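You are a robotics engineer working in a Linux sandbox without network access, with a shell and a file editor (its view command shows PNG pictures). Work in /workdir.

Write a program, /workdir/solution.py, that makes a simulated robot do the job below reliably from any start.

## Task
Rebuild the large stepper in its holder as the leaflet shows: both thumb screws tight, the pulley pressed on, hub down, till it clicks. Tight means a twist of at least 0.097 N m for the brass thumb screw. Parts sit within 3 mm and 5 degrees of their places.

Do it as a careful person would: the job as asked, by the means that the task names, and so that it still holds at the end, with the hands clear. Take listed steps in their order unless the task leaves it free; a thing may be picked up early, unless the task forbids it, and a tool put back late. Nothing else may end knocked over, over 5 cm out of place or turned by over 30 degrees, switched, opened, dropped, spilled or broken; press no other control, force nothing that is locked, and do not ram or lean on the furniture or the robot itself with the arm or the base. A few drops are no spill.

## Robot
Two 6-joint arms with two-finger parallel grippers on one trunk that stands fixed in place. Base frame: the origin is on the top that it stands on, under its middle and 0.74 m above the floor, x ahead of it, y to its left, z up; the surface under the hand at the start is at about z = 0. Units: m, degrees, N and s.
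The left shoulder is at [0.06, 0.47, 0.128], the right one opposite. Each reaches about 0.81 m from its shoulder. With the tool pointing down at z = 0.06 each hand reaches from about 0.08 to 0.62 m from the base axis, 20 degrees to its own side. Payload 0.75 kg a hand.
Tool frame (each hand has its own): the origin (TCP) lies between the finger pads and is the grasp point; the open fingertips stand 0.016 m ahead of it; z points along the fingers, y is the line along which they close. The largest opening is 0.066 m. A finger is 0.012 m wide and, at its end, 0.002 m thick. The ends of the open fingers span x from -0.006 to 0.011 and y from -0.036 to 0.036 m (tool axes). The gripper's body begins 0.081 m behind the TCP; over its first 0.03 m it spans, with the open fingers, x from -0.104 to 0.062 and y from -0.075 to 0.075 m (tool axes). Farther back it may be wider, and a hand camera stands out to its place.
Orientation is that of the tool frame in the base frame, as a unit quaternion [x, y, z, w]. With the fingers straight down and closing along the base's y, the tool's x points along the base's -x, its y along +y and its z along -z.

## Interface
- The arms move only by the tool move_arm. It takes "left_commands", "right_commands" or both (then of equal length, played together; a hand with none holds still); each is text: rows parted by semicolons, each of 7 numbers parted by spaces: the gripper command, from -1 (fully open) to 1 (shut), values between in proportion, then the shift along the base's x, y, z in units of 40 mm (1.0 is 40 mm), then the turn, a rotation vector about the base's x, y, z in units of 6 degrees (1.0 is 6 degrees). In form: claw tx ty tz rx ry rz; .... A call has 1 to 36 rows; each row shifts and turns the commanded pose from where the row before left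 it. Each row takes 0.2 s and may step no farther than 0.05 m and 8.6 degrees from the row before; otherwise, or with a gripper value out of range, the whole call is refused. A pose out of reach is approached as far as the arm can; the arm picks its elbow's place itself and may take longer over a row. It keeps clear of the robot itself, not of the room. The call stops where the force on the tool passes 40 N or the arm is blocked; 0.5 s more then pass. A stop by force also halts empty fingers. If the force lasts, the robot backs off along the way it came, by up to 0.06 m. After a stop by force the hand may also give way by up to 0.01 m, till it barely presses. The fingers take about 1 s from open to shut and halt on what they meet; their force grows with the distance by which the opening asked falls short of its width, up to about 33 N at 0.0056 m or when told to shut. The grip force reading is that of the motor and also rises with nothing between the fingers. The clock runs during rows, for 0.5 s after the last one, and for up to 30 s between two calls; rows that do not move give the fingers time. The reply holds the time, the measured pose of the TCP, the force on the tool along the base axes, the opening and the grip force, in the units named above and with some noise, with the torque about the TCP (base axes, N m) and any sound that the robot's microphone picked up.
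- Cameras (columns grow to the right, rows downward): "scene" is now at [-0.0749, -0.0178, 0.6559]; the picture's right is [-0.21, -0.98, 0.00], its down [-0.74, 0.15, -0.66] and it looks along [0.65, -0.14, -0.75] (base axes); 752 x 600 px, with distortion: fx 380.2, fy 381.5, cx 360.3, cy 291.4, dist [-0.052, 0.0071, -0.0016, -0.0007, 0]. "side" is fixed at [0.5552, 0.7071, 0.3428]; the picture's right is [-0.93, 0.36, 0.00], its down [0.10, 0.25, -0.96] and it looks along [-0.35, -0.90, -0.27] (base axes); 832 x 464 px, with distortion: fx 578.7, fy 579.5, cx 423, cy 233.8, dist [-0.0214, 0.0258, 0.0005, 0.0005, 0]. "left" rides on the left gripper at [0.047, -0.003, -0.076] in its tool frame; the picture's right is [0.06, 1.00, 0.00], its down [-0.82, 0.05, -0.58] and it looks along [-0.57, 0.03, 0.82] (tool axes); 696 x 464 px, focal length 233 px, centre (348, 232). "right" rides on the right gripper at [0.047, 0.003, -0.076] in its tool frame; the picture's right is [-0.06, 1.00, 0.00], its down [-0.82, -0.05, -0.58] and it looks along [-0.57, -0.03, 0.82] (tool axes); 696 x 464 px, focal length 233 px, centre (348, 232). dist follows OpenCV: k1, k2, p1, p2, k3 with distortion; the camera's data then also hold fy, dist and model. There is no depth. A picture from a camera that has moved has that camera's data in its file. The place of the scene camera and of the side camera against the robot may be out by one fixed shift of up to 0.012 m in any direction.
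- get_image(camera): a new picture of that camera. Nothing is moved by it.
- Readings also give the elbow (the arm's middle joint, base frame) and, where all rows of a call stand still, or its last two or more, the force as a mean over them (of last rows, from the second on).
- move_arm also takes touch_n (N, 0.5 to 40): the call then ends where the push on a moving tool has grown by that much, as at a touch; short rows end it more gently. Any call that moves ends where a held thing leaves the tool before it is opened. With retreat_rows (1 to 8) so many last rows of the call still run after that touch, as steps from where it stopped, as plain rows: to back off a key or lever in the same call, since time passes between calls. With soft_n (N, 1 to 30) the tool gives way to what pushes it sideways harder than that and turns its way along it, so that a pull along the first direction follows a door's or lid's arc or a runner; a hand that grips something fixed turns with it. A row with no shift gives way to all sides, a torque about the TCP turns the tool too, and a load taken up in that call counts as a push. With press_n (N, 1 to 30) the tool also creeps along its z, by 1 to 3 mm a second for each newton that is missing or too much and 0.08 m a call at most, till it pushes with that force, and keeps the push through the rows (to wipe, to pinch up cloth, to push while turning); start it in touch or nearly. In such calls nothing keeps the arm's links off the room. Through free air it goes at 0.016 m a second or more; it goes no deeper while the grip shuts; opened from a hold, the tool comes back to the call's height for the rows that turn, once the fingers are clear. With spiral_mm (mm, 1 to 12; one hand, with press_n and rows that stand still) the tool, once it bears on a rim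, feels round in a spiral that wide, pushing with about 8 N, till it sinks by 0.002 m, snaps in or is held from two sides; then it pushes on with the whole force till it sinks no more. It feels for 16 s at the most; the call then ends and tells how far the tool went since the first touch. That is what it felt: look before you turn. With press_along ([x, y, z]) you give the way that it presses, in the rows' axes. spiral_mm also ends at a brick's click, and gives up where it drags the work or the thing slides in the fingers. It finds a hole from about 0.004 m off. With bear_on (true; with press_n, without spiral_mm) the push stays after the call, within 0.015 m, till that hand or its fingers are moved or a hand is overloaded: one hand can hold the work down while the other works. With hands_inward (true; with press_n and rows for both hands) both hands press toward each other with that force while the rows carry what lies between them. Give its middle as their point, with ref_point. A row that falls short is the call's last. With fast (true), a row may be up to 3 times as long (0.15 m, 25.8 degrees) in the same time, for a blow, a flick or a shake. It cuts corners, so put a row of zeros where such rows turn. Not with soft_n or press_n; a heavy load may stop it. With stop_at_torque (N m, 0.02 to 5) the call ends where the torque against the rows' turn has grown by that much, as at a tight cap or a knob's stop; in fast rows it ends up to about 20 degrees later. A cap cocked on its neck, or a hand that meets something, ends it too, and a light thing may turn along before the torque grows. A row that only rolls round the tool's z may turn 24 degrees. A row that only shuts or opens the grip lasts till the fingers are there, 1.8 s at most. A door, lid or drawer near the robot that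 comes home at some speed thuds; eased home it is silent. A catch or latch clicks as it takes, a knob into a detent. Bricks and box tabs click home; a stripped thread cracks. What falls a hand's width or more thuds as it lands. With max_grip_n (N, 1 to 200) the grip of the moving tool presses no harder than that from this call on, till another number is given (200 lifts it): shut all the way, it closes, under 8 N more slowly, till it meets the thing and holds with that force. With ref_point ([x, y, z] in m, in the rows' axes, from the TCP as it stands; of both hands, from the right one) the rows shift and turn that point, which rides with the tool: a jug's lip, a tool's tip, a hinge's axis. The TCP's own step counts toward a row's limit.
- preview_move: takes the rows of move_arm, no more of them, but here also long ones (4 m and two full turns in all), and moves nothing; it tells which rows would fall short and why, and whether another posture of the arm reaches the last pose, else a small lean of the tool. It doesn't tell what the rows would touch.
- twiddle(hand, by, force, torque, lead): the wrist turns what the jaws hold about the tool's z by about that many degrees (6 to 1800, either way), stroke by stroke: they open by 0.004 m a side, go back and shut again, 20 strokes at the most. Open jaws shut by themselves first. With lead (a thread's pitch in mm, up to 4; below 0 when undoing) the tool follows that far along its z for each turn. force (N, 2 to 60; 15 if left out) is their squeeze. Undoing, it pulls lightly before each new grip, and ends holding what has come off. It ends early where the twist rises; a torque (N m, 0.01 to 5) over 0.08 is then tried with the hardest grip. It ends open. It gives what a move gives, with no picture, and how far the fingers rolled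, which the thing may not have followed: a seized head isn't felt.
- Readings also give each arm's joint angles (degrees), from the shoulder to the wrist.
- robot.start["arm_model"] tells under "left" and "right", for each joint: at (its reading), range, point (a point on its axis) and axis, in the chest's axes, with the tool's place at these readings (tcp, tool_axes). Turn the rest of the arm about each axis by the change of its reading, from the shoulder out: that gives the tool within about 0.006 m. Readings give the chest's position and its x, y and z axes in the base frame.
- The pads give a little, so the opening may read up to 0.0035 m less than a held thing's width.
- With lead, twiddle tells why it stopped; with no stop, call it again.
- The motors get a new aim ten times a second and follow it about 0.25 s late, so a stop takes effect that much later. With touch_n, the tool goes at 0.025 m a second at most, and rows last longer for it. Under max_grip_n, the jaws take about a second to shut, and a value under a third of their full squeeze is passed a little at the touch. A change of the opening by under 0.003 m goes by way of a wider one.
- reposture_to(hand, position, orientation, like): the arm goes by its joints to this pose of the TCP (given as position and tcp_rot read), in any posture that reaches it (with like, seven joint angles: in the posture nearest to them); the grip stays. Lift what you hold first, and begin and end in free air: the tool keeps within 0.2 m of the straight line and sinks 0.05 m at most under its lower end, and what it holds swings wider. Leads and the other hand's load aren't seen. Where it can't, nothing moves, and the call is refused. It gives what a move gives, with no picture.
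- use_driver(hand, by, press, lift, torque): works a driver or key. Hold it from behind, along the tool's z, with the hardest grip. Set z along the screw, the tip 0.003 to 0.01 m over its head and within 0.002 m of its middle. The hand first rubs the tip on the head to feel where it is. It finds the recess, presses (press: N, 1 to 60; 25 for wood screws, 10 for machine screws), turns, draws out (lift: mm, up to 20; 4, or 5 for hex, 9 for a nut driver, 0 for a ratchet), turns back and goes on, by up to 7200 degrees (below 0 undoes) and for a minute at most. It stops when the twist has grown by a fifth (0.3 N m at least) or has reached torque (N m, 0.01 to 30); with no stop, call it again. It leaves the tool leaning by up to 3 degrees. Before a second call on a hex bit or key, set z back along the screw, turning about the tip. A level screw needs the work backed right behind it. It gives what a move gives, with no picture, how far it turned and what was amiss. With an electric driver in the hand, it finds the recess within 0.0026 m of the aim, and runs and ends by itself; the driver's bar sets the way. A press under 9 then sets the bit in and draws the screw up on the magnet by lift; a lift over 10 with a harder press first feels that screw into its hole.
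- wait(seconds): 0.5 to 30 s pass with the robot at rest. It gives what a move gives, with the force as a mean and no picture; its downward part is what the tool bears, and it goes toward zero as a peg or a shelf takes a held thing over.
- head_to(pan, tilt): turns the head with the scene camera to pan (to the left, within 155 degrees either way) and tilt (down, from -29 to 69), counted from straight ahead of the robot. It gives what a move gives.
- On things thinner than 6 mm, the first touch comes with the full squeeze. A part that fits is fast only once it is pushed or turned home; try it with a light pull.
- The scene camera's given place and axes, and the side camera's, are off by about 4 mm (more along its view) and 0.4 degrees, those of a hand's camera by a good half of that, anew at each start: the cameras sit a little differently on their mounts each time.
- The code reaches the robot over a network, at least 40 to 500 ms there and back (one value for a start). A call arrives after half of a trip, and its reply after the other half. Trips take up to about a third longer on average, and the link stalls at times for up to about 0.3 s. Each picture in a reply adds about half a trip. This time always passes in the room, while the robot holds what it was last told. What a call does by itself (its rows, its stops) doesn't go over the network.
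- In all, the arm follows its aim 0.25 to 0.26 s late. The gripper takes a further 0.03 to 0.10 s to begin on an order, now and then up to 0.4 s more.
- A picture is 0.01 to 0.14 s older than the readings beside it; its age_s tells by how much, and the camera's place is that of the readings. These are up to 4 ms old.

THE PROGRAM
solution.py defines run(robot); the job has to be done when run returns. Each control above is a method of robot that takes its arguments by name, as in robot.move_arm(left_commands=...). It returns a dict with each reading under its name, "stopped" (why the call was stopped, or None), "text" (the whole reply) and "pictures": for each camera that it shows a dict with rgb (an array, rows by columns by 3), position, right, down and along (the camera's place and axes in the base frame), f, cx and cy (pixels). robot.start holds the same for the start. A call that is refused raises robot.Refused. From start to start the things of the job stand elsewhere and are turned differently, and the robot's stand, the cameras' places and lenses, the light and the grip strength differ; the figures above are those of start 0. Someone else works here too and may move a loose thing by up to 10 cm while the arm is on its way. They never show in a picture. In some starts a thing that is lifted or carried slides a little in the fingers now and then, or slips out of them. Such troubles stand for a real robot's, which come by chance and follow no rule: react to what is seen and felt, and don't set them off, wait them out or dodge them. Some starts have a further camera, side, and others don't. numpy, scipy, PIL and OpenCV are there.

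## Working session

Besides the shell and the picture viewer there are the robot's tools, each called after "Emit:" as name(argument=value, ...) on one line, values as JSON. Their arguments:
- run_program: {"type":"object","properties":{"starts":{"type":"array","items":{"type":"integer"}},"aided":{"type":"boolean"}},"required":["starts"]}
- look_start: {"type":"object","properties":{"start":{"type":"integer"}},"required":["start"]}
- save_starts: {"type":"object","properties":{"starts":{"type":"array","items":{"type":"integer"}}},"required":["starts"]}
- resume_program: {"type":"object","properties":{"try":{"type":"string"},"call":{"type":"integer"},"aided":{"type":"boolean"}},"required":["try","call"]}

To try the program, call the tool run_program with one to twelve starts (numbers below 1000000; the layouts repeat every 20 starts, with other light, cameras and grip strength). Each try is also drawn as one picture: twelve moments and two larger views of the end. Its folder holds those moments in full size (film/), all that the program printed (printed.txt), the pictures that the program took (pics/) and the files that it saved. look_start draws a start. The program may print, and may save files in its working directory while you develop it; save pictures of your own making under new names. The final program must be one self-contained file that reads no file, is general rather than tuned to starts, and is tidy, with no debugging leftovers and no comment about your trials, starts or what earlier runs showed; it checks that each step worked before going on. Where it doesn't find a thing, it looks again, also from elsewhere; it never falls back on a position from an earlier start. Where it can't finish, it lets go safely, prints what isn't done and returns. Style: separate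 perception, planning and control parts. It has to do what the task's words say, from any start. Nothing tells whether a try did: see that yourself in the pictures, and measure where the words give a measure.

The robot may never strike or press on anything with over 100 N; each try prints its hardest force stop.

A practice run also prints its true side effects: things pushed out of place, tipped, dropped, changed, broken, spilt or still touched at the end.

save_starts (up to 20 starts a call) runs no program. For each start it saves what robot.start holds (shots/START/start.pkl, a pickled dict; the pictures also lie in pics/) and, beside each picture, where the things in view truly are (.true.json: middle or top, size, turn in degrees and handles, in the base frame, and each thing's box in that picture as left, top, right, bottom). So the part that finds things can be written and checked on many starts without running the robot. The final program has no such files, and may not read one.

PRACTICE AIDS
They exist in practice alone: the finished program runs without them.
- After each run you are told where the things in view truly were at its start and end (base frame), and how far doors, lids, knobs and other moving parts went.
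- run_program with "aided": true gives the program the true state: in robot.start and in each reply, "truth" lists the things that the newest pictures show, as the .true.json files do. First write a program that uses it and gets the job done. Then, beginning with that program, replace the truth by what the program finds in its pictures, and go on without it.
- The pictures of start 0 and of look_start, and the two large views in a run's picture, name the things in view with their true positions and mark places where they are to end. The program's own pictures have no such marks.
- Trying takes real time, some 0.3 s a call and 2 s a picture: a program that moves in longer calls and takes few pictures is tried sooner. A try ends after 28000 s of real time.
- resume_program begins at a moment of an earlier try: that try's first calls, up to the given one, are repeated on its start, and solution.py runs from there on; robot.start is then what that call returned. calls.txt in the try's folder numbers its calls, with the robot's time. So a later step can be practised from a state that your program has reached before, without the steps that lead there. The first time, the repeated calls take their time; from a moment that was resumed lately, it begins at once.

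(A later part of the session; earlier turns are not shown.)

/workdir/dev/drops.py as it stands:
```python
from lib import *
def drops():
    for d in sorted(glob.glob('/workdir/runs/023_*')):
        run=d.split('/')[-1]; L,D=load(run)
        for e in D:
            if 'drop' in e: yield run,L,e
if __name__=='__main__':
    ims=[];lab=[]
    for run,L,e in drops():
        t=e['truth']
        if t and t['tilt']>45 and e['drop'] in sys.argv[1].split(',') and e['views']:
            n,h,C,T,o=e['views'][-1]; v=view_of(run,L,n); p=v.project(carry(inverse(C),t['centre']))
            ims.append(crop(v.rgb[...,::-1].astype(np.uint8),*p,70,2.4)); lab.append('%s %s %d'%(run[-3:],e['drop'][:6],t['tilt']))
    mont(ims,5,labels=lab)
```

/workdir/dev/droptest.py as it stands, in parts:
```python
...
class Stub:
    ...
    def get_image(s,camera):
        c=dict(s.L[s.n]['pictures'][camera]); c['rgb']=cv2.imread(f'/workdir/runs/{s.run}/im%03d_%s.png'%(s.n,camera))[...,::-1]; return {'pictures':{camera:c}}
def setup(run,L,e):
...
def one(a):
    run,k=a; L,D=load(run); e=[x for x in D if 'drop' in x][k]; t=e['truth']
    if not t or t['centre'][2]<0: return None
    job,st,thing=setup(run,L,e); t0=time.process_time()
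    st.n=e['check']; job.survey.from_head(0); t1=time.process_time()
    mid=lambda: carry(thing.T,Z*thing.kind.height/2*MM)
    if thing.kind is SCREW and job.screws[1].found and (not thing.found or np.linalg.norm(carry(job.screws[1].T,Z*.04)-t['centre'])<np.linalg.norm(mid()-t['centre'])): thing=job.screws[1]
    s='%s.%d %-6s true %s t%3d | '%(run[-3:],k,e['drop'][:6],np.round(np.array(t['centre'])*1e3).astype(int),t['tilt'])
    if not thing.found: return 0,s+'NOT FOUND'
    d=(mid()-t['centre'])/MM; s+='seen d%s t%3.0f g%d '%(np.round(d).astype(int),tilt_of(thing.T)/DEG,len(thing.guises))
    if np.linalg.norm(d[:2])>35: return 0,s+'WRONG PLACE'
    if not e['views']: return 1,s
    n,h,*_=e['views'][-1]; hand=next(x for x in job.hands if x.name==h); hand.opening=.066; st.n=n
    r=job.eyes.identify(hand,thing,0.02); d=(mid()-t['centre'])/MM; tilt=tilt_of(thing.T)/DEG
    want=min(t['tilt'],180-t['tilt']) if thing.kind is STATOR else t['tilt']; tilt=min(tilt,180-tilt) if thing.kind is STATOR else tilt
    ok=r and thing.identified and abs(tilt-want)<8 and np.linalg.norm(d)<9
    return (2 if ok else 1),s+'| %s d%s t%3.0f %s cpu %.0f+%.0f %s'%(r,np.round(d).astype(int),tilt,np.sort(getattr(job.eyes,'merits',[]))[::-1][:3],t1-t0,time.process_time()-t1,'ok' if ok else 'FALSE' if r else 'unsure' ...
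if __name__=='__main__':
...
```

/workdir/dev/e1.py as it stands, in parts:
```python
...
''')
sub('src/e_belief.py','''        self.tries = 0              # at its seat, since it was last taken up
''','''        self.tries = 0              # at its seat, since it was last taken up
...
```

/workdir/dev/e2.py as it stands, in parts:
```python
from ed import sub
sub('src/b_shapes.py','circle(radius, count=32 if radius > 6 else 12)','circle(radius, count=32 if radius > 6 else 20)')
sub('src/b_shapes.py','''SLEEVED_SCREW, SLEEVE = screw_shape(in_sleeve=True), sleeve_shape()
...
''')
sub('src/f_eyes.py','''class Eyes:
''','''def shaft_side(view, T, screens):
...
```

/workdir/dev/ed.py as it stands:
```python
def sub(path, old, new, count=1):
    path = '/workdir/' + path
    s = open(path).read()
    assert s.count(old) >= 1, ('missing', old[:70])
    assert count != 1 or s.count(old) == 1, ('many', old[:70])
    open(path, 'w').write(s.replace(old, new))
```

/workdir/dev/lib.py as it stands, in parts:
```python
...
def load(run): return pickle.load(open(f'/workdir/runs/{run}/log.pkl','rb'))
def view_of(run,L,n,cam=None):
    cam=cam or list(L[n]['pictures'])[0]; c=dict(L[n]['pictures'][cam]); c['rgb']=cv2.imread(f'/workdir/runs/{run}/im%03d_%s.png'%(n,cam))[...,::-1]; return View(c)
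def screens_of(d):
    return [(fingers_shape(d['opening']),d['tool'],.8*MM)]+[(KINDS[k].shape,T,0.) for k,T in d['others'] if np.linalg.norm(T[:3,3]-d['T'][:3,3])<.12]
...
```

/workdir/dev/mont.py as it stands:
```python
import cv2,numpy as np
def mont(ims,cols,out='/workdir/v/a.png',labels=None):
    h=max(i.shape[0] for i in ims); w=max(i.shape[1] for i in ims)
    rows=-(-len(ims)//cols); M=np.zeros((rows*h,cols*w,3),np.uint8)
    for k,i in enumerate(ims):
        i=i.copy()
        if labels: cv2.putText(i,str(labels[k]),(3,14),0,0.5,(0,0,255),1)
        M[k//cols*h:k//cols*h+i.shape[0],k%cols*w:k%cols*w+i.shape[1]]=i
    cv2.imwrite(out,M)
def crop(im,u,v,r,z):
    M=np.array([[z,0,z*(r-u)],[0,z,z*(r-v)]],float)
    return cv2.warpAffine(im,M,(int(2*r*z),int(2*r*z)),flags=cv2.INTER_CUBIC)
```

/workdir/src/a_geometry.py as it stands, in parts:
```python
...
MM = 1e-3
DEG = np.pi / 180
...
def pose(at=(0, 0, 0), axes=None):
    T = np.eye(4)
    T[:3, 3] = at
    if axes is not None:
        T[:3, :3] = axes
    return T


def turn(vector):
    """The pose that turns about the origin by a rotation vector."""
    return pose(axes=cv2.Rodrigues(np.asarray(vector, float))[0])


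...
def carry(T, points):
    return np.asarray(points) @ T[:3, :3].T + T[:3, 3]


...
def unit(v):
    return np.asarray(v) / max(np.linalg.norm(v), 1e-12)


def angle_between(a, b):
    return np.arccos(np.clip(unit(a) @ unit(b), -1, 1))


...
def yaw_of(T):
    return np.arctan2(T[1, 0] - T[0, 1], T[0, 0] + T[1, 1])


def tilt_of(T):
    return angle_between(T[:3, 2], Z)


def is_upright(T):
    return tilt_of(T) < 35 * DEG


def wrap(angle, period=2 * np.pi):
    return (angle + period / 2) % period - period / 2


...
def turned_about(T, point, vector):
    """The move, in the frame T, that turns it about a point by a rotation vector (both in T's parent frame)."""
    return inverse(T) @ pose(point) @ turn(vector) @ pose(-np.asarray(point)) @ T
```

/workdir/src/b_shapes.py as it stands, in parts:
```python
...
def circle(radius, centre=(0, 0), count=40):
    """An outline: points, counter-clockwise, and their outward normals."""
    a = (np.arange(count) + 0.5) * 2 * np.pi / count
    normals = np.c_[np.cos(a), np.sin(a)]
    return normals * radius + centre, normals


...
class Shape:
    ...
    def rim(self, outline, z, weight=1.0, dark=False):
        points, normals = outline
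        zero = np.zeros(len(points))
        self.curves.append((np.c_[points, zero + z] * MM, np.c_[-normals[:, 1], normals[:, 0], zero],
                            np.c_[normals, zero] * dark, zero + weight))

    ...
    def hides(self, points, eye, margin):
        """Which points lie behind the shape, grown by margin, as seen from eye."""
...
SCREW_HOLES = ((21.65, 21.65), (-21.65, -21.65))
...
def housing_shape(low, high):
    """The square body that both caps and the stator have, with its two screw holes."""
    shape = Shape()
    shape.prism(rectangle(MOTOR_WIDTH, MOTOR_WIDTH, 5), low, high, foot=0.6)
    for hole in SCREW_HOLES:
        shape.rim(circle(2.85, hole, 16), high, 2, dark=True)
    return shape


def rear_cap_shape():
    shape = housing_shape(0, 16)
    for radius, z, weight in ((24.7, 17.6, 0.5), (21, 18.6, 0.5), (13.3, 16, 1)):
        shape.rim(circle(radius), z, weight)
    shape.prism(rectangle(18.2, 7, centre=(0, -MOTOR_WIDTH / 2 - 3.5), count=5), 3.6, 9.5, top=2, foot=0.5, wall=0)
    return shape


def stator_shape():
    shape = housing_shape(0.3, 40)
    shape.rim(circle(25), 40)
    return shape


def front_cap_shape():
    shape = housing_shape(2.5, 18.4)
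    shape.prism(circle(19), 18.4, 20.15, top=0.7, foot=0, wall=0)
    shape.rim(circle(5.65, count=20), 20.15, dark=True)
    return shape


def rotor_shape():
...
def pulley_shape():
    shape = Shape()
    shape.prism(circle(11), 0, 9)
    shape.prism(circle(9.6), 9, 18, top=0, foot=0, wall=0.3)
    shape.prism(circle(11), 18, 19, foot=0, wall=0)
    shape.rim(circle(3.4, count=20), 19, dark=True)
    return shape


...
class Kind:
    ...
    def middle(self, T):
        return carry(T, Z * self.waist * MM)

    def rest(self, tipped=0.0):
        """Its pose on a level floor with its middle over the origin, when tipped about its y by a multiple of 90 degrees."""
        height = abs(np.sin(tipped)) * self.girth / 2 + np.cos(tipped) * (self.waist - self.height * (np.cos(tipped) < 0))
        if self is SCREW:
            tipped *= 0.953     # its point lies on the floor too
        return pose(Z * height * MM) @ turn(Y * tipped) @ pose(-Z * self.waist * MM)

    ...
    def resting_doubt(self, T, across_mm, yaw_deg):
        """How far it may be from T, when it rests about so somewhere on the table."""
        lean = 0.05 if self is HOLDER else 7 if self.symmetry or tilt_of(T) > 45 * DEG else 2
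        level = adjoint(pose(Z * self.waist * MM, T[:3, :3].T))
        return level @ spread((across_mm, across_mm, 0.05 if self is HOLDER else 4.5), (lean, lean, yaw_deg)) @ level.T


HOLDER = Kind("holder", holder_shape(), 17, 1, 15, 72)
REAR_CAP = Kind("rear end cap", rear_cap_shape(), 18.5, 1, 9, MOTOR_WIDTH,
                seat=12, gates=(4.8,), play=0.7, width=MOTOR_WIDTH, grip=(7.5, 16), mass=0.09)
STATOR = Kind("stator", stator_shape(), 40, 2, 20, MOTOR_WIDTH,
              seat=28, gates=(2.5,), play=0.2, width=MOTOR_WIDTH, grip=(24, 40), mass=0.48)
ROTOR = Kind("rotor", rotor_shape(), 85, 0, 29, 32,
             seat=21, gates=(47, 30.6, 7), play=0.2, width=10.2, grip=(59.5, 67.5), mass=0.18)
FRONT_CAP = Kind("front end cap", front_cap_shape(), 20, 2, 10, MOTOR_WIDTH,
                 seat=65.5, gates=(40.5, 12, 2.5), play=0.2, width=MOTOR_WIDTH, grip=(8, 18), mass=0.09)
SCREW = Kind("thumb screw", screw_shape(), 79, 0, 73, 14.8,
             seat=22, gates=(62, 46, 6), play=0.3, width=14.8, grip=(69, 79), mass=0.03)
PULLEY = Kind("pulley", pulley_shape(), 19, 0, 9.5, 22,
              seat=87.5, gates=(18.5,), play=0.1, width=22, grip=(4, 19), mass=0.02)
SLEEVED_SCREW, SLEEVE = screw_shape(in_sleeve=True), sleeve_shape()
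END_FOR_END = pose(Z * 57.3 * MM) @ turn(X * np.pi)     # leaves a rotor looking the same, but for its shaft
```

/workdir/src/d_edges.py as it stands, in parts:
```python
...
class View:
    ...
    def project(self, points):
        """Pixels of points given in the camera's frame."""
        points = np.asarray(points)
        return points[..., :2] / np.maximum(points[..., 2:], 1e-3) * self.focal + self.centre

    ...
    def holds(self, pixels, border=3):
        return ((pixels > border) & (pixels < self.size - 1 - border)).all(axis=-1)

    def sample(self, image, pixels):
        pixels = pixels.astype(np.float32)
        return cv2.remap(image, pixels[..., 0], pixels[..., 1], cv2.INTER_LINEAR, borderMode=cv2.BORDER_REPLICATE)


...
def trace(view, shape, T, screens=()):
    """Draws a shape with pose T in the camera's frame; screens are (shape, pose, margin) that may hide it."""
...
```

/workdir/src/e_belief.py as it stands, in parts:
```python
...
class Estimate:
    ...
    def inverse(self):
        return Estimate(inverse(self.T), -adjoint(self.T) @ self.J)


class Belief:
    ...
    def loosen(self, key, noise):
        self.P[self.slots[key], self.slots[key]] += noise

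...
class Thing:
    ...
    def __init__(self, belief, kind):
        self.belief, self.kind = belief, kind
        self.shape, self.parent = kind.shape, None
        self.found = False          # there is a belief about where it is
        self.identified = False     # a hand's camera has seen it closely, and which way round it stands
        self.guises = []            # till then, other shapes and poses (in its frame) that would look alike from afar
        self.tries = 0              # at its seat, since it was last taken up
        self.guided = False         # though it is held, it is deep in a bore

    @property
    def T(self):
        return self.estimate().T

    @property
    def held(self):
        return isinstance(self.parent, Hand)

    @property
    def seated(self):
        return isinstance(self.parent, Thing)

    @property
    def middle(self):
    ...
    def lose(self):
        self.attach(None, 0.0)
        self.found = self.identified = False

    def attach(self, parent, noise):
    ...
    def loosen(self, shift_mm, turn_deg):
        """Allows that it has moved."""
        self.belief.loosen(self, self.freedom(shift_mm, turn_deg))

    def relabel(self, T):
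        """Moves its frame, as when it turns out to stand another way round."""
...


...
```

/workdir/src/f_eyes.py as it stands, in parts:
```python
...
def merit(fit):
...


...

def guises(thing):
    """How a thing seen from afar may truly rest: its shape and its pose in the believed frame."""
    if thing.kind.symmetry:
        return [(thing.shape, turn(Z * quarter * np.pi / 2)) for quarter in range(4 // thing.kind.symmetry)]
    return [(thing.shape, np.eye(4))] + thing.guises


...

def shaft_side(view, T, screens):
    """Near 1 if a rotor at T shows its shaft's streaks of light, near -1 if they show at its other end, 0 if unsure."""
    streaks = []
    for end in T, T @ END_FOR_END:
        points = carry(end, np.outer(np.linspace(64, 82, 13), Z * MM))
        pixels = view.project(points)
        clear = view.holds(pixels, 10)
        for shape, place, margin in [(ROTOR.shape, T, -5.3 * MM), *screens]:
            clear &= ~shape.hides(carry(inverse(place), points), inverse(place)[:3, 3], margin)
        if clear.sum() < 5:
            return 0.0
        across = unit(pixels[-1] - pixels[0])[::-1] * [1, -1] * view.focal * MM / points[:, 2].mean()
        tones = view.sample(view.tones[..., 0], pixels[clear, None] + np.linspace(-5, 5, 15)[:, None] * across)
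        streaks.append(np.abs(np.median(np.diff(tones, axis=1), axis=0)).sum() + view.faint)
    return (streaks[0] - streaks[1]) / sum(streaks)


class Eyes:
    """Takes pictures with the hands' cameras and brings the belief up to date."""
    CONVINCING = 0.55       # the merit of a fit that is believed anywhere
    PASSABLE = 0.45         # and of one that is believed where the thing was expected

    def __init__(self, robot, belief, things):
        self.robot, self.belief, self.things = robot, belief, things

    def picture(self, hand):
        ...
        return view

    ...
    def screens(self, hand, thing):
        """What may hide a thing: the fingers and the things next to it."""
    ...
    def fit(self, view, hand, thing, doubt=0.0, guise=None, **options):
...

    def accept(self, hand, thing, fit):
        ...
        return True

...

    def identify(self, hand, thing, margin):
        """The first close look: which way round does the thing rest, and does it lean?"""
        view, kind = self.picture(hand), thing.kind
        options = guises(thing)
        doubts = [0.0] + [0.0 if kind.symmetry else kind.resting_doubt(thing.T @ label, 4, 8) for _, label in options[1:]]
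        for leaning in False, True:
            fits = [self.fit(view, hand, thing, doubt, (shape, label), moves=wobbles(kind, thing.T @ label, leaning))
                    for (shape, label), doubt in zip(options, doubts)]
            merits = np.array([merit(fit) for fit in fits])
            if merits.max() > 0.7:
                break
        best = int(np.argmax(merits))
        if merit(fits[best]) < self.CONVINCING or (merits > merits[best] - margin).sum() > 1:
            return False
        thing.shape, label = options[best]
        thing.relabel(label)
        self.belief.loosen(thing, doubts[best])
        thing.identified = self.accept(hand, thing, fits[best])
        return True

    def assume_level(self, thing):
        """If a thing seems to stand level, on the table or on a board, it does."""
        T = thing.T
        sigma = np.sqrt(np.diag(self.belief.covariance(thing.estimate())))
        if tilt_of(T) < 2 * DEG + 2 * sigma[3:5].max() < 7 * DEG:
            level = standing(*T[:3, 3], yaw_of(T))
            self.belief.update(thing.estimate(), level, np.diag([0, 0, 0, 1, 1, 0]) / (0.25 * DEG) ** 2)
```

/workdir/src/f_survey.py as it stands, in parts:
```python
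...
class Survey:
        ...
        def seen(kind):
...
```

```bash
cd /workdir/dev && cat fliptest.py | head -30; cat stest.py | head -50; python - <<'E'
from ed import sub
B='src/b_shapes.py'
sub(B,'''    for hole in SCREW_HOLES:
        shape.rim(circle(2.85, hole, 16), high, 2, dark=True)''','''    for hole, z in itertools.product(SCREW_HOLES, (low, high)):
        shape.rim(circle(2.85, hole, 16), z, 2, dark=True)''')
sub(B,'''    shape.rim(circle(25), 40)
''','''    for z in 0.3, 40:
        shape.rim(circle(25), z)
''')
sub(B,'''    shape.rim(circle(5.65, count=20), 20.15, dark=True)
''','''    shape.rim(circle(5.65, count=20), 20.15, dark=True)
    for radius, z, weight in ((24.7, 0.9, 0.5), (21, 0, 0.5), (13.3, 2.5, 1)):
        shape.rim(circle(radius), z, weight)
''')
sub(B,'''    shape.rim(circle(3.4, count=20), 19, dark=True)
''','''    for z in 0, 19:
        shape.rim(circle(3.4, count=20), z, dark=True)
''')
sub(B,'''    def rest(self, tipped=0.0):''','''    @property
    def end_for_end(self):
        """The turn that leaves its bulk where it is, with the other end up."""
        return pose(Z * 2 * self.waist * MM) @ turn(X * np.pi)

    def rest(self, tipped=0.0):''')
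sub(B,"rear_cap_shape(), 18.5, 1, 9,","rear_cap_shape(), 18.5, 1, 8,")
sub(B,"stator_shape(), 40, 2, 20,","stator_shape(), 40, 2, 20.15,")
sub(B,"rotor_shape(), 85, 0, 29,","rotor_shape(), 85, 0, 28.65,")
sub(B,"front_cap_shape(), 20, 2, 10,","front_cap_shape(), 20, 2, 10.45,")
sub(B,'''END_FOR_END = pose(Z * 57.3 * MM) @ turn(X * np.pi)     # leaves a rotor looking the same, but for its shaft
''','')
F='src/f_eyes.py'
sub(F,"T @ END_FOR_END","T @ ROTOR.end_for_end")
s=open('/workdir/'+F).read()
a=s.index('def guises(thing)'); b=s.index('def shaft_side')
s=s[:a]+'''def evidence(fit):
    """Like merit, but a fit that accounts for more edges counts for more."""
    return fit.visible * (merit(fit) - 0.5)


def guises(thing):
    """How a thing seen from afar may truly rest: its shape and its pose in the believed frame."""
    kind, found = thing.kind, [(thing.shape, np.eye(4))] + thing.guises
    if kind.symmetry:
        return [(shape, T @ turn(Z * quarter * np.pi / 2)) for shape, T in found for quarter in range(4 // kind.symmetry)]
    return found


def wobbles(kind, T, leaning):
    """Moves, in its own frame, to search for a resting thing from. It may lean on the edge of something."""
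    if abs(T[2, 2]) < 0.7:
        across = unit(np.cross(Z, T[:3, 2]))
        turns = [Z * yaw + across * pitch for yaw in (0, -7, 7, -14, 14) for pitch in ((-14, -7, 7, 14) if leaning else (0,))]
    else:
        turns = [lean * np.r_[way, 0] for lean in (12, 24) for way in circle(1, count=8)[1]] if leaning else [0 * Z]
    return [turned_about(T, kind.middle(T), vector * DEG) for vector in turns]


'''+s[b:]
a=s.index('    def identify(self'); b=s.index('    def assume_level')
s=s[:a]+'''    def best_guises(self, view, hand, thing, options):
        """Fits each guise, and leaning if none fits level. Gives each one's fit, guise and doubt, the best first."""
        kind, found = thing.kind, []
        for leaning in False, True:
            for shape, label in options:
                T = thing.T @ label
                doubt = kind.resting_doubt(T, 4, 8) * (leaning or np.abs(label[2, 2]) < 0.999)
                found.append((self.fit(view, hand, thing, doubt, (shape, label), moves=wobbles(kind, T, leaning)), (shape, label), doubt))
            if max(merit(fit) for fit, _, _ in found) > 0.7 + 0.1 * (thing.strayed and kind is PULLEY):
                break
        return sorted(found, key=lambda entry: -merit(entry[0]))

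    def identify(self, hand, thing, margin):
        """The first close look: which way round does the thing rest, and does it lean?"""
        view, kind = self.picture(hand), thing.kind
        found = self.best_guises(view, hand, thing, guises(thing))
        if kind not in (STATOR, SCREW) and (thing.strayed or not is_upright(thing.T @ found[0][1][1]) or kind is not ROTOR):
            flipped = self.best_guises(view, hand, thing, [(shape, label @ kind.end_for_end) for shape, label in guises(thing)])
            lead = (evidence(found[0][0]) - evidence(flipped[0][0])) / max(found[0][0].visible, flipped[0][0].visible, 1)
            self.info = (found[0][0].support, found[0][0].visible, flipped[0][0].support, flipped[0][0].visible, lead)
            if lead < 0:
                found = flipped
        fit, (shape, label), doubt = found[0]
        merits = [merit(entry[0]) for entry in found]
        best = int(np.argmax(merits))
        rivals = [other for other, _, _ in found if merit(other) > merit(fit) - margin and not kind.alike(other.T, fit.T)]
        if merit(fit) < self.CONVINCING or rivals:
            return False
        thing.shape = shape
        thing.relabel(label)
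        self.belief.loosen(thing, doubt)
        thing.identified = self.accept(hand, thing, fit)
        return True

'''+s[b:]
open('/workdir/'+F,'w').write(s)
sub(B,'''    def rest(self, tipped=0.0):''','''    def alike(self, A, B):
        """Whether two poses are about the same way round."""
        off = inverse(A) @ B
        return tilt_of(off) < 30 * DEG and not (self.symmetry and abs(wrap(yaw_of(off), 2 * np.pi / self.symmetry)) > 30 * DEG)

    def rest(self, tipped=0.0):''')
E_='src/e_belief.py'
sub(E_,'''        self.tries = 0  ''','''        self.strayed = False        # it has been lost, so it may lie anyhow
        self.tries = 0  ''')
sub(E_,"        self.found = self.identified = False\n","        self.found, self.identified, self.strayed = False, False, True\n")
sub('dev/droptest.py',"np.linalg.norm(d)<9","np.linalg.norm(d)<15")
sub('dev/droptest.py',"[::-1][:3],t1-t0","[::-1][:3].tolist().__repr__()[:0]+str(np.array(getattr(job.eyes,'info',[]))),t1-t0")
E
python droptest.py -v rear front pulley
```

```text
from lib import *
for run in sorted(glob.glob('/workdir/runs/01[679]_*')):
    run=run.split('/')[-1]; L,D=load(run)
    ns=[int(l[1:4]) for l in open(f'/workdir/runs/{run}/trace.txt') if 'IDENT rotor True' in l and 'tilt' in l and 60<float(l.split('tilt')[1].split()[0])]
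    for n in ns:
        print(run,n,[round(float(shaft_side(view_of(run,L,d['n']),d['T'],screens_of(d))),2) for d in [d for d in D if d['n']>=n and d['kind']=='rotor'][:9]])
from lib import *
NAMES = {'motor holder': HOLDER, 'wound stator': STATOR, 'rear end cap': REAR_CAP, 'front end cap': FRONT_CAP, 'toothed rotor': ROTOR, 'brass thumb screw': SCREW, 'blue belt pulley': PULLEY}
def mid(kind,T): return carry(T,np.array([0,-3.5*(kind is REAR_CAP),kind.height/2])*MM)
def case(s):
    if os.path.exists(f'/workdir/shots/{s}'):
        st=pickle.load(open(f'/workdir/shots/{s}/start.pkl','rb')); return st,st['pictures']['scene'],[x for x in json.load(open(f'/workdir/shots/{s}/pics/000_scene.true.json'))['things'] if 'tilt' in x]
    run=f'015_start{s}'; L,D=load(run); c=dict(L[4]['pictures']['scene']); c['rgb']=cv2.imread(f'/workdir/runs/{run}/im004_scene.png')[...,::-1]
    return L[0],c,[x for x in L[4]['truth'] if 'tilt' in x]
import os
class R:
    def __init__(s,p): s.p=p
    def head_to(s,**k): pass
    def get_image(s,camera): return {'pictures':{'scene':s.p}}
def survey_of(s):
    st,pic,tr=case(s); b=Belief(); things=[Thing(b,k) for k in (HOLDER,REAR_CAP,STATOR,ROTOR,FRONT_CAP,SCREW,SCREW,PULLEY)]
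    sv=Survey(R(pic),b,things); sc={}; tk=sv.take
    def take(thing,found,camera):
        g=found[0]; sc[thing]=(g.score,max([x.score for x in found if not x.near(g.middle,.05) and thing.kind is not SCREW],default=0)); tk(thing,found,camera)
    sv.take=take; sv.from_head(0); return sv,things,tr,sc,pic
if __name__=='__main__':
  for s in [int(a) for a in sys.argv[1:]]:
    t0=time.time(); sv,things,tr,sc,pic=survey_of(s); out='%3d'%s; E={}
    for th in things:
        T=[x for x in tr if NAMES.get(x['name']) is th.kind]
        if th.found and T: x=min(T,key=lambda x:np.linalg.norm(mid(th.kind,th.T)-x['centre'])); E[th]=((mid(th.kind,th.T)-x['centre'])[:2]*1e3,x)
    m=np.median([e for e,x in E.values()],axis=0); out+=' off%.0f'%np.linalg.norm(m)
    for th in things:
        k=th.kind
        if th not in E: out+=' | %s NONE!!'%k.name[:4]; continue
        e,x=E[th]; e=np.linalg.norm(e-m); ye=wrap(yaw_of(th.T)/DEG-x['yaw'],360/k.symmetry if k is HOLDER else 90) if k.symmetry else tilt_of(th.T)/DEG-x['tilt']
        if k is ROTOR: out+=' G%s'%[(int(np.linalg.norm((mid(k,th.T@g)-x['centre'])[:2]*1e3-m)),int(tilt_of(th.T@g)/DEG-x['tilt'])) for _,g in th.guises]
        out+=' | %s %.2f/%.2f%s'%(k.name[:2],*sc[th],' e%.0f y%.0f!!'%(e,ye) if e>12 or abs(ye)>9 else '')
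    print(out,'%.0fs'%(time.time()-t0),flush=True)
441.1 front  true [ 315 -188   37] t 90 | seen d[224  62 -22] t  1 g0 WRONG PLACE
442.1 front  true [275  38  25] t  6 | seen d[  6   6 -10] t  2 g0 | True d[0 4 0] t  7 [  0.86 156.02   0.59 160.77   0.26] cpu 3+2 ok
444.1 front  true [113  43  10] t  0 | seen d[ 6 -2  4] t  1 g0 | True d[ 8 -2  1] t  0 [  0.87 170.96   0.62 185.19   0.22] cpu 3+2 ok
446.1 front  true [322  16  15] t170 | seen d[ 4 -1  0] t  5 g0 | True d[ 6  1 -4] t170 [  0.69 159.43   0.86 172.9   -0.18] cpu 3+2 ok
448.1 front  true [392  42  22] t  0 | seen d[ 0 -1 -8] t  1 g0 | True d[-6 -1  0] t  0 [  0.87 148.12   0.57 160.62   0.27] cpu 3+2 ok
449.1 front  true [360  47  22] t  0 | seen d[ 9  3 -8] t  1 g0 | True d[4 2 0] t  1 [  0.85 163.49   0.6  177.53   0.22] cpu 4+2 ok
453.1 front  true [ 328 -138   19] t180 | seen d[ 47 140  -4] t  0 g0 WRONG PLACE
454.1 front  true [264  37  17] t 17 | seen d[ 0  0 -2] t  5 g0 | True d[ 0  1 -1] t 17 [  0.9  146.5    0.59 159.24   0.26] cpu 4+2 ok
456.1 front  true [492   8  10] t  0 | seen d[2 0 5] t  1 g0 | True d[4 1 1] t  0 [  0.9  172.85   0.62 189.54   0.25] cpu 3+3 ok
457.1 front  true [449  47  23] t  3 | seen d[ 7  1 -8] t  2 g0 | True d[-1  1  0] t  3 [  0.86 177.16   0.64 194.17   0.19] cpu 3+2 ok
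441.3 pulley true [523 133   9] t  0 | seen d[-13   5   5] t  0 g1 | True d[-8  7  1] t178 [ 0.86 59.27  0.87 59.46 -0.01] cpu 3+0 FALSE
442.3 pulley true [179 192   9] t  0 | seen d[-4  3  5] t  0 g0 | True d[-2  3  1] t178 [ 0.88 46.44  0.88 46.45 -0.  ] cpu 3+0 FALSE
444.2 pulley true [375  53  21] t  0 | seen d[16  0 -7] t  0 g3 | True d[9 0 0] t178 [ 0.84 57.75  0.85 57.55 -0.01] cpu 4+0 FALSE
446.3 pulley true [ 390 -108    9] t180 | seen d[1 1 5] t  0 g2 | True d[ 6 -2 -3] t  1 [ 0.78 47.39  0.77 44.65  0.02] cpu 3+1 FALSE
448.3 pulley true [ 364 -119   18] t  0 | seen d[-4 -3 -4] t  0 g0 | True d[-5 -3 -2] t179 [ 0.83 46.71  0.84 46.23 -0.  ] cpu 3+0 FALSE
449.2 pulley true [474 213  11] t 90 | seen d[-3  3  3] t  0 g3 | True d[-11   4   7] t 99 [ 0.58 43.32  0.64 47.52 -0.05] cpu 3+2 FALSE
454.3 pulley true [305 -34  13] t 26 | seen d[-2  4  1] t  0 g2 | True d[-1  1 -1] t158 [ 0.66 62.04  0.86 79.81 -0.23] cpu 4+2 FALSE
456.3 pulley true [249 156  13] t 27 | seen d[-1 -1  1] t  0 g2 | True d[ 1 -2 -4] t175 [ 0.82 45.16  0.83 45.29 -0.02] cpu 3+1 FALSE
441.0 rear e true [372 160  20] t  2 | seen d[-3  3 -6] t  1 g0 | True d[-7  2  0] t  3 [  0.83 205.94   0.88  86.45   0.17] cpu 3+1 ok
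442.0 rear e true [213 158   9] t180 | seen d[-6  2  5] t  0 g0 | True d[-5  2  1] t179 [  0.59 206.36   0.86  88.81  -0.07] cpu 3+2 ok
444.0 rear e true [246 -52   9] t  0 | seen d[ 9 -5  5] t  0 g0 | True d[11 -4  3] t  4 [  0.87 194.46   0.89  79.46   0.2 ] cpu 3+1 ok
446.0 rear e true [289 163  18] t  0 | seen d[12 -3 -4] t  1 g0 | True d[12 -3 -5] t  3 [  0.82 190.17   0.82  79.05   0.18] cpu 3+0 ok
448.0 rear e true [264   0   9] t  0 | seen d[ 0 -3  5] t  0 g0 | True d[ 3 -3  1] t  2 [  0.86 202.46   0.86  82.17   0.22] cpu 3+0 ok
449.0 rear e true [235 149  14] t168 | seen d[5 1 0] t  3 g0 | True d[3 0 0] t168 [  0.57 201.49   0.84 109.41  -0.11] cpu 3+3 ok
453.0 rear e true [377   9   9] t180 | seen d[1 1 5] t  0 g0 | True d[1 1 1] t179 [  0.58 207.89   0.89  94.17  -0.1 ] cpu 3+4 ok
454.0 rear e true [360  48  26] t  0 | seen d[ 12   3 -12] t  1 g0 | True d[3 4 1] t  1 [  0.89 221.2    0.85  98.02   0.22] cpu 3+6 ok
456.0 rear e true [492 151  14] t168 | seen d[6 1 0] t  4 g0 | True d[2 0 1] t169 [  0.58 188.89   0.85 104.79  -0.12] cpu 3+4 ok
457.0 rear e true [198 231   9] t  0 | seen d[-2 -5  5] t  0 g0 | True d[-1 -4  1] t  2 [  0.87 211.37   0.88  86.71   0.21] cpu 4+0 ok
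Counter({2: 18, 1: 8, 0: 2})
```

```bash
cd /workdir/dev && cat > pul.py <<'E'
from drops import *
ims=[];lab=[]
for run,L,e in drops():
    t=e['truth']
    if t and e['drop']=='pulley' and e['views'] and t['centre'][2]>0:
        n,h,C,T,o=e['views'][-1]; v=view_of(run,L,n); p=v.project(carry(inverse(C),t['centre']))
        ims.append(crop((255*(v.rgb[...,::-1]/255)**.7).astype(np.uint8),*p,42,2.8)); lab.append('%s t%d'%(run[-3:],t['tilt']))
for r in ('019_start403','019_start405','019_start407','019_start409','019_start413','019_start418'):
    L,D=load(r); ds=[d for d in D if d['kind']=='pulley']
    for d in ds[1],ds[3]:
        v=view_of(r,L,d['n']); p=v.project(carry(d['T'],Z*.0095)); eye=inverse(d['T'])[:3,3]
        ims.append(crop((255*(v.rgb[...,::-1]/255)**.7).astype(np.uint8),*p,42,2.8)); lab.append('%s el%.0f d%.0f'%(r[-3:],90-angle_between(eye,Z)/DEG,np.linalg.norm(eye)*1e3))
mont(ims,7,labels=lab)
E
python pul.py
```

```text
(no output)
```

View /workdir/v/a.png

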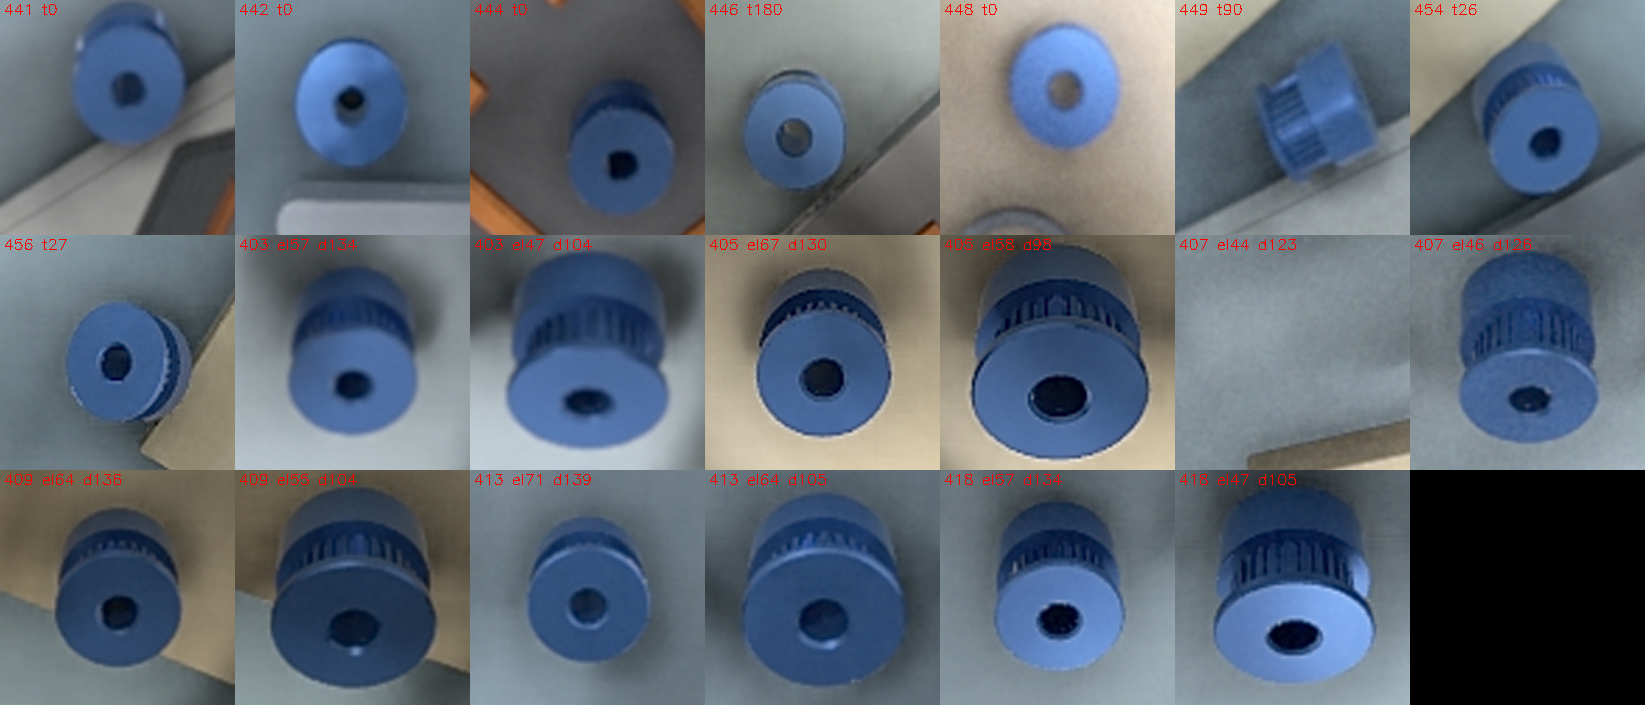

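```bash
cd /workdir/dev && python - <<'E'
from ed import sub
F='src/f_eyes.py'
s=open('/workdir/'+F).read()
a=s.index('def shaft_side'); b=s.index('class Eyes')
s=s[:a]+'''STREAKED = {ROTOR: (69, 83, 3.2, 5), PULLEY: (10.5, 14.5, 9.6, 6)}     # the shaft and the teeth: from, to, radius, half width


def streak_side(view, kind, T, screens):
    """Near 1 if a part's lengthwise streaks show at the right end, near -1 if at the other, 0 if that can't be seen."""
    low, high, radius, half = STREAKED[kind]
    aside, streaks = np.linspace(-half, half, 19)[:, None], []
    for end in T, T @ kind.end_for_end:
        facing = unit(inverse(end)[:3, 3] * [1, 1, 0])
        arc = facing * np.sqrt(np.maximum(radius ** 2 - aside ** 2, 0)) + np.cross(Z, facing) * aside
        points = carry(end, (arc + np.linspace(low, high, 11)[:, None, None] * Z) * MM)
        clear = view.holds(view.project(points[:, 9]), 10)
        for shape, place, margin in [(kind.shape, end, -0.3 * MM), *screens]:
            clear &= ~shape.hides(carry(inverse(place), points[:, 9]), inverse(place)[:3, 3], margin)
        if clear.sum() < 5:
            return 0.0
        steps = np.median(np.diff(view.sample(view.tones[..., 0], view.project(points[clear])), axis=1), axis=0)
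        streaks.append(np.abs(steps - np.median(steps)).sum() + view.faint)
    return (streaks[0] - streaks[1]) / sum(streaks)


'''+s[b:]
a=s.index('    def best_guises'); b=s.index('    def assume_level')
s=s[:a]+'''    def fit_guises(self, view, hand, thing, options):
        """Fits each guise, also leaning if none fits well. Gives each one's fit, guise and doubt, the best first."""
        kind, found = thing.kind, []
        for leaning in False, True:
            for shape, label in options:
                T = thing.T @ label
                doubt = kind.resting_doubt(T, 4, 8) * (leaning or abs(label[2, 2]) < 0.999)
                fit = self.fit(view, hand, thing, doubt, (shape, label), moves=wobbles(kind, T, leaning))
                found.append((fit, (shape, label), doubt))
            if max(merit(entry[0]) for entry in found) > 0.7:
                break
        return sorted(found, key=lambda entry: -merit(entry[0]))

    def right_way_round(self, view, hand, thing, found):
        """Those fits, or ones with the other end up if the picture says so, and whether it is plain."""
        kind, (fit, (shape, label), _) = thing.kind, found[0]
        if kind in (REAR_CAP, FRONT_CAP):
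            turned = self.fit_guises(view, hand, thing, [(shape, T @ kind.end_for_end) for _, T in guises(thing)])
            lead = (evidence(fit) - evidence(turned[0][0])) / max(fit.visible, turned[0][0].visible, 1)
            return found if lead > 0 else turned, abs(lead) > 0.04
        if kind is PULLEY or (kind is ROTOR and not is_upright(thing.T @ label)):
            side = streak_side(view, kind, fit.T, self.screens(hand, thing)); self.info = [side]
            return found if side > -0.15 else self.fit_guises(view, hand, thing, [(shape, label @ kind.end_for_end)]), abs(side) > 0.3
        return found, True

    def identify(self, hand, thing, margin):
        """The first close look: which way round does the thing rest? Any other way has to fit worse by the margin."""
        view, kind = self.picture(hand), thing.kind
        found, plain = self.right_way_round(view, hand, thing, self.fit_guises(view, hand, thing, guises(thing)))
        fit, (shape, label), doubt = found[0]
        rivals = [other for other, _, _ in found if merit(other) > merit(fit) - margin and not kind.alike(other.T, fit.T)]
        if merit(fit) < self.CONVINCING or (margin and (rivals or not plain)):
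            return False
        thing.shape = shape
        thing.relabel(label)
        self.belief.loosen(thing, doubt)
        thing.identified = self.accept(hand, thing, fit)
        return True

'''+s[b:]
open('/workdir/'+F,'w').write(s)
sub('src/b_shapes.py','''        """Whether two poses are about the same way round."""
        off = inverse(A) @ B
        return tilt_of(off) < 30 * DEG and not (self.symmetry and abs(wrap(yaw_of(off), 2 * np.pi / self.symmetry)) > 30 * DEG)
''','''        """Whether two poses are about the same. Which end of a round part is which isn't told by its outline."""
        off = inverse(A) @ B
        if not self.symmetry:
            return abs(off[2, 2]) > np.cos(30 * DEG)
        return tilt_of(off) < 30 * DEG and abs(wrap(yaw_of(off), 2 * np.pi / self.symmetry)) < 30 * DEG
''')
E
cat > fliptest.py <<'E'
from lib import *
for run in sorted(glob.glob('/workdir/runs/01[679]_*')):
    run=run.split('/')[-1]; L,D=load(run)
    ns=[int(l[1:4]) for l in open(f'/workdir/runs/{run}/trace.txt') if 'IDENT rotor True' in l and 'tilt' in l and 60<float(l.split('tilt')[1].split()[0])]
    for n in ns:
        print(run,n,[round(float(streak_side(view_of(run,L,d['n']),ROTOR,d['T'],screens_of(d))),2) for d in [d for d in D if d['n']>=n and d['kind']=='rotor'][:9]])
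    ds=[d for d in D if d['kind']=='pulley'][:4]
    if ds: print('   pulley',' '.join('%.0f:%.2f'%(90-angle_between(inverse(d['T'])[:3,3],Z)/DEG,streak_side(view_of(run,L,d['n']),PULLEY,d['T'],screens_of(d))) for d in ds))
E
python fliptest.py
```

```text
016_start300 80 [0.91, 0.93, 0.92, 0.91, 0.91, 0.91, 0.9, 0.9, 0.89]
016_start311 12 [0.94, 0.0, 0.0, 0.0, 0.0, 0.0, 0.0, 0.0, 0.0]
016_start314 87 [0.0]
   pulley 80:0.00 72:0.14 69:-0.03 66:0.61
   pulley -80:0.00
   pulley -80:0.00
   pulley -83:0.00
   pulley -85:0.00
   pulley -71:0.00
017_start310 62 [0.96, 0.9, 0.9, 0.9, 0.96, 0.94, 0.85, 0.0, 0.0]
   pulley -86:0.00
   pulley -81:0.00
   pulley -82:0.00
   pulley -81:0.00
017_start319 119 [0.94, 0.0, 0.0, 0.0, 0.0, 0.0, 0.0, 0.0, 0.0]
   pulley -80:0.00
019_start400 68 [-0.89, -0.78, -0.74, -0.79, -0.87, -0.9, -0.76, -0.94, -0.94]
   pulley 72:-0.00 57:0.30 54:0.42 47:0.57
   pulley 83:0.00 67:0.75 64:0.79 58:0.83
   pulley 82:0.00 44:0.04 82:0.00 46:0.62
   pulley 82:0.00 64:0.70 61:0.59 55:0.77
019_start410 64 [0.93, 0.91, 0.88, 0.77, 0.9, 0.94, 0.85, 0.0, 0.0]
   pulley 82:0.00 65:0.36 62:0.37 56:0.48
019_start411 12 [-0.95, -0.94, -0.95, -0.89, -0.89, -0.89, -0.9, -0.87, -0.88]
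019_start411 137 [0.95, 0.93, 0.94, 0.93, 0.93, 0.93, 0.79, 0.74, 0.69]
   pulley 83:0.00 66:0.51 63:0.71 58:0.70
   pulley 82:0.00 71:0.29 68:0.39 64:0.72
   pulley 82:0.00 58:0.68 53:0.71 47:0.70
   pulley 61:0.33 58:0.45 54:0.55 47:0.63
   pulley 82:0.00 57:0.70 55:0.73 47:0.83
```

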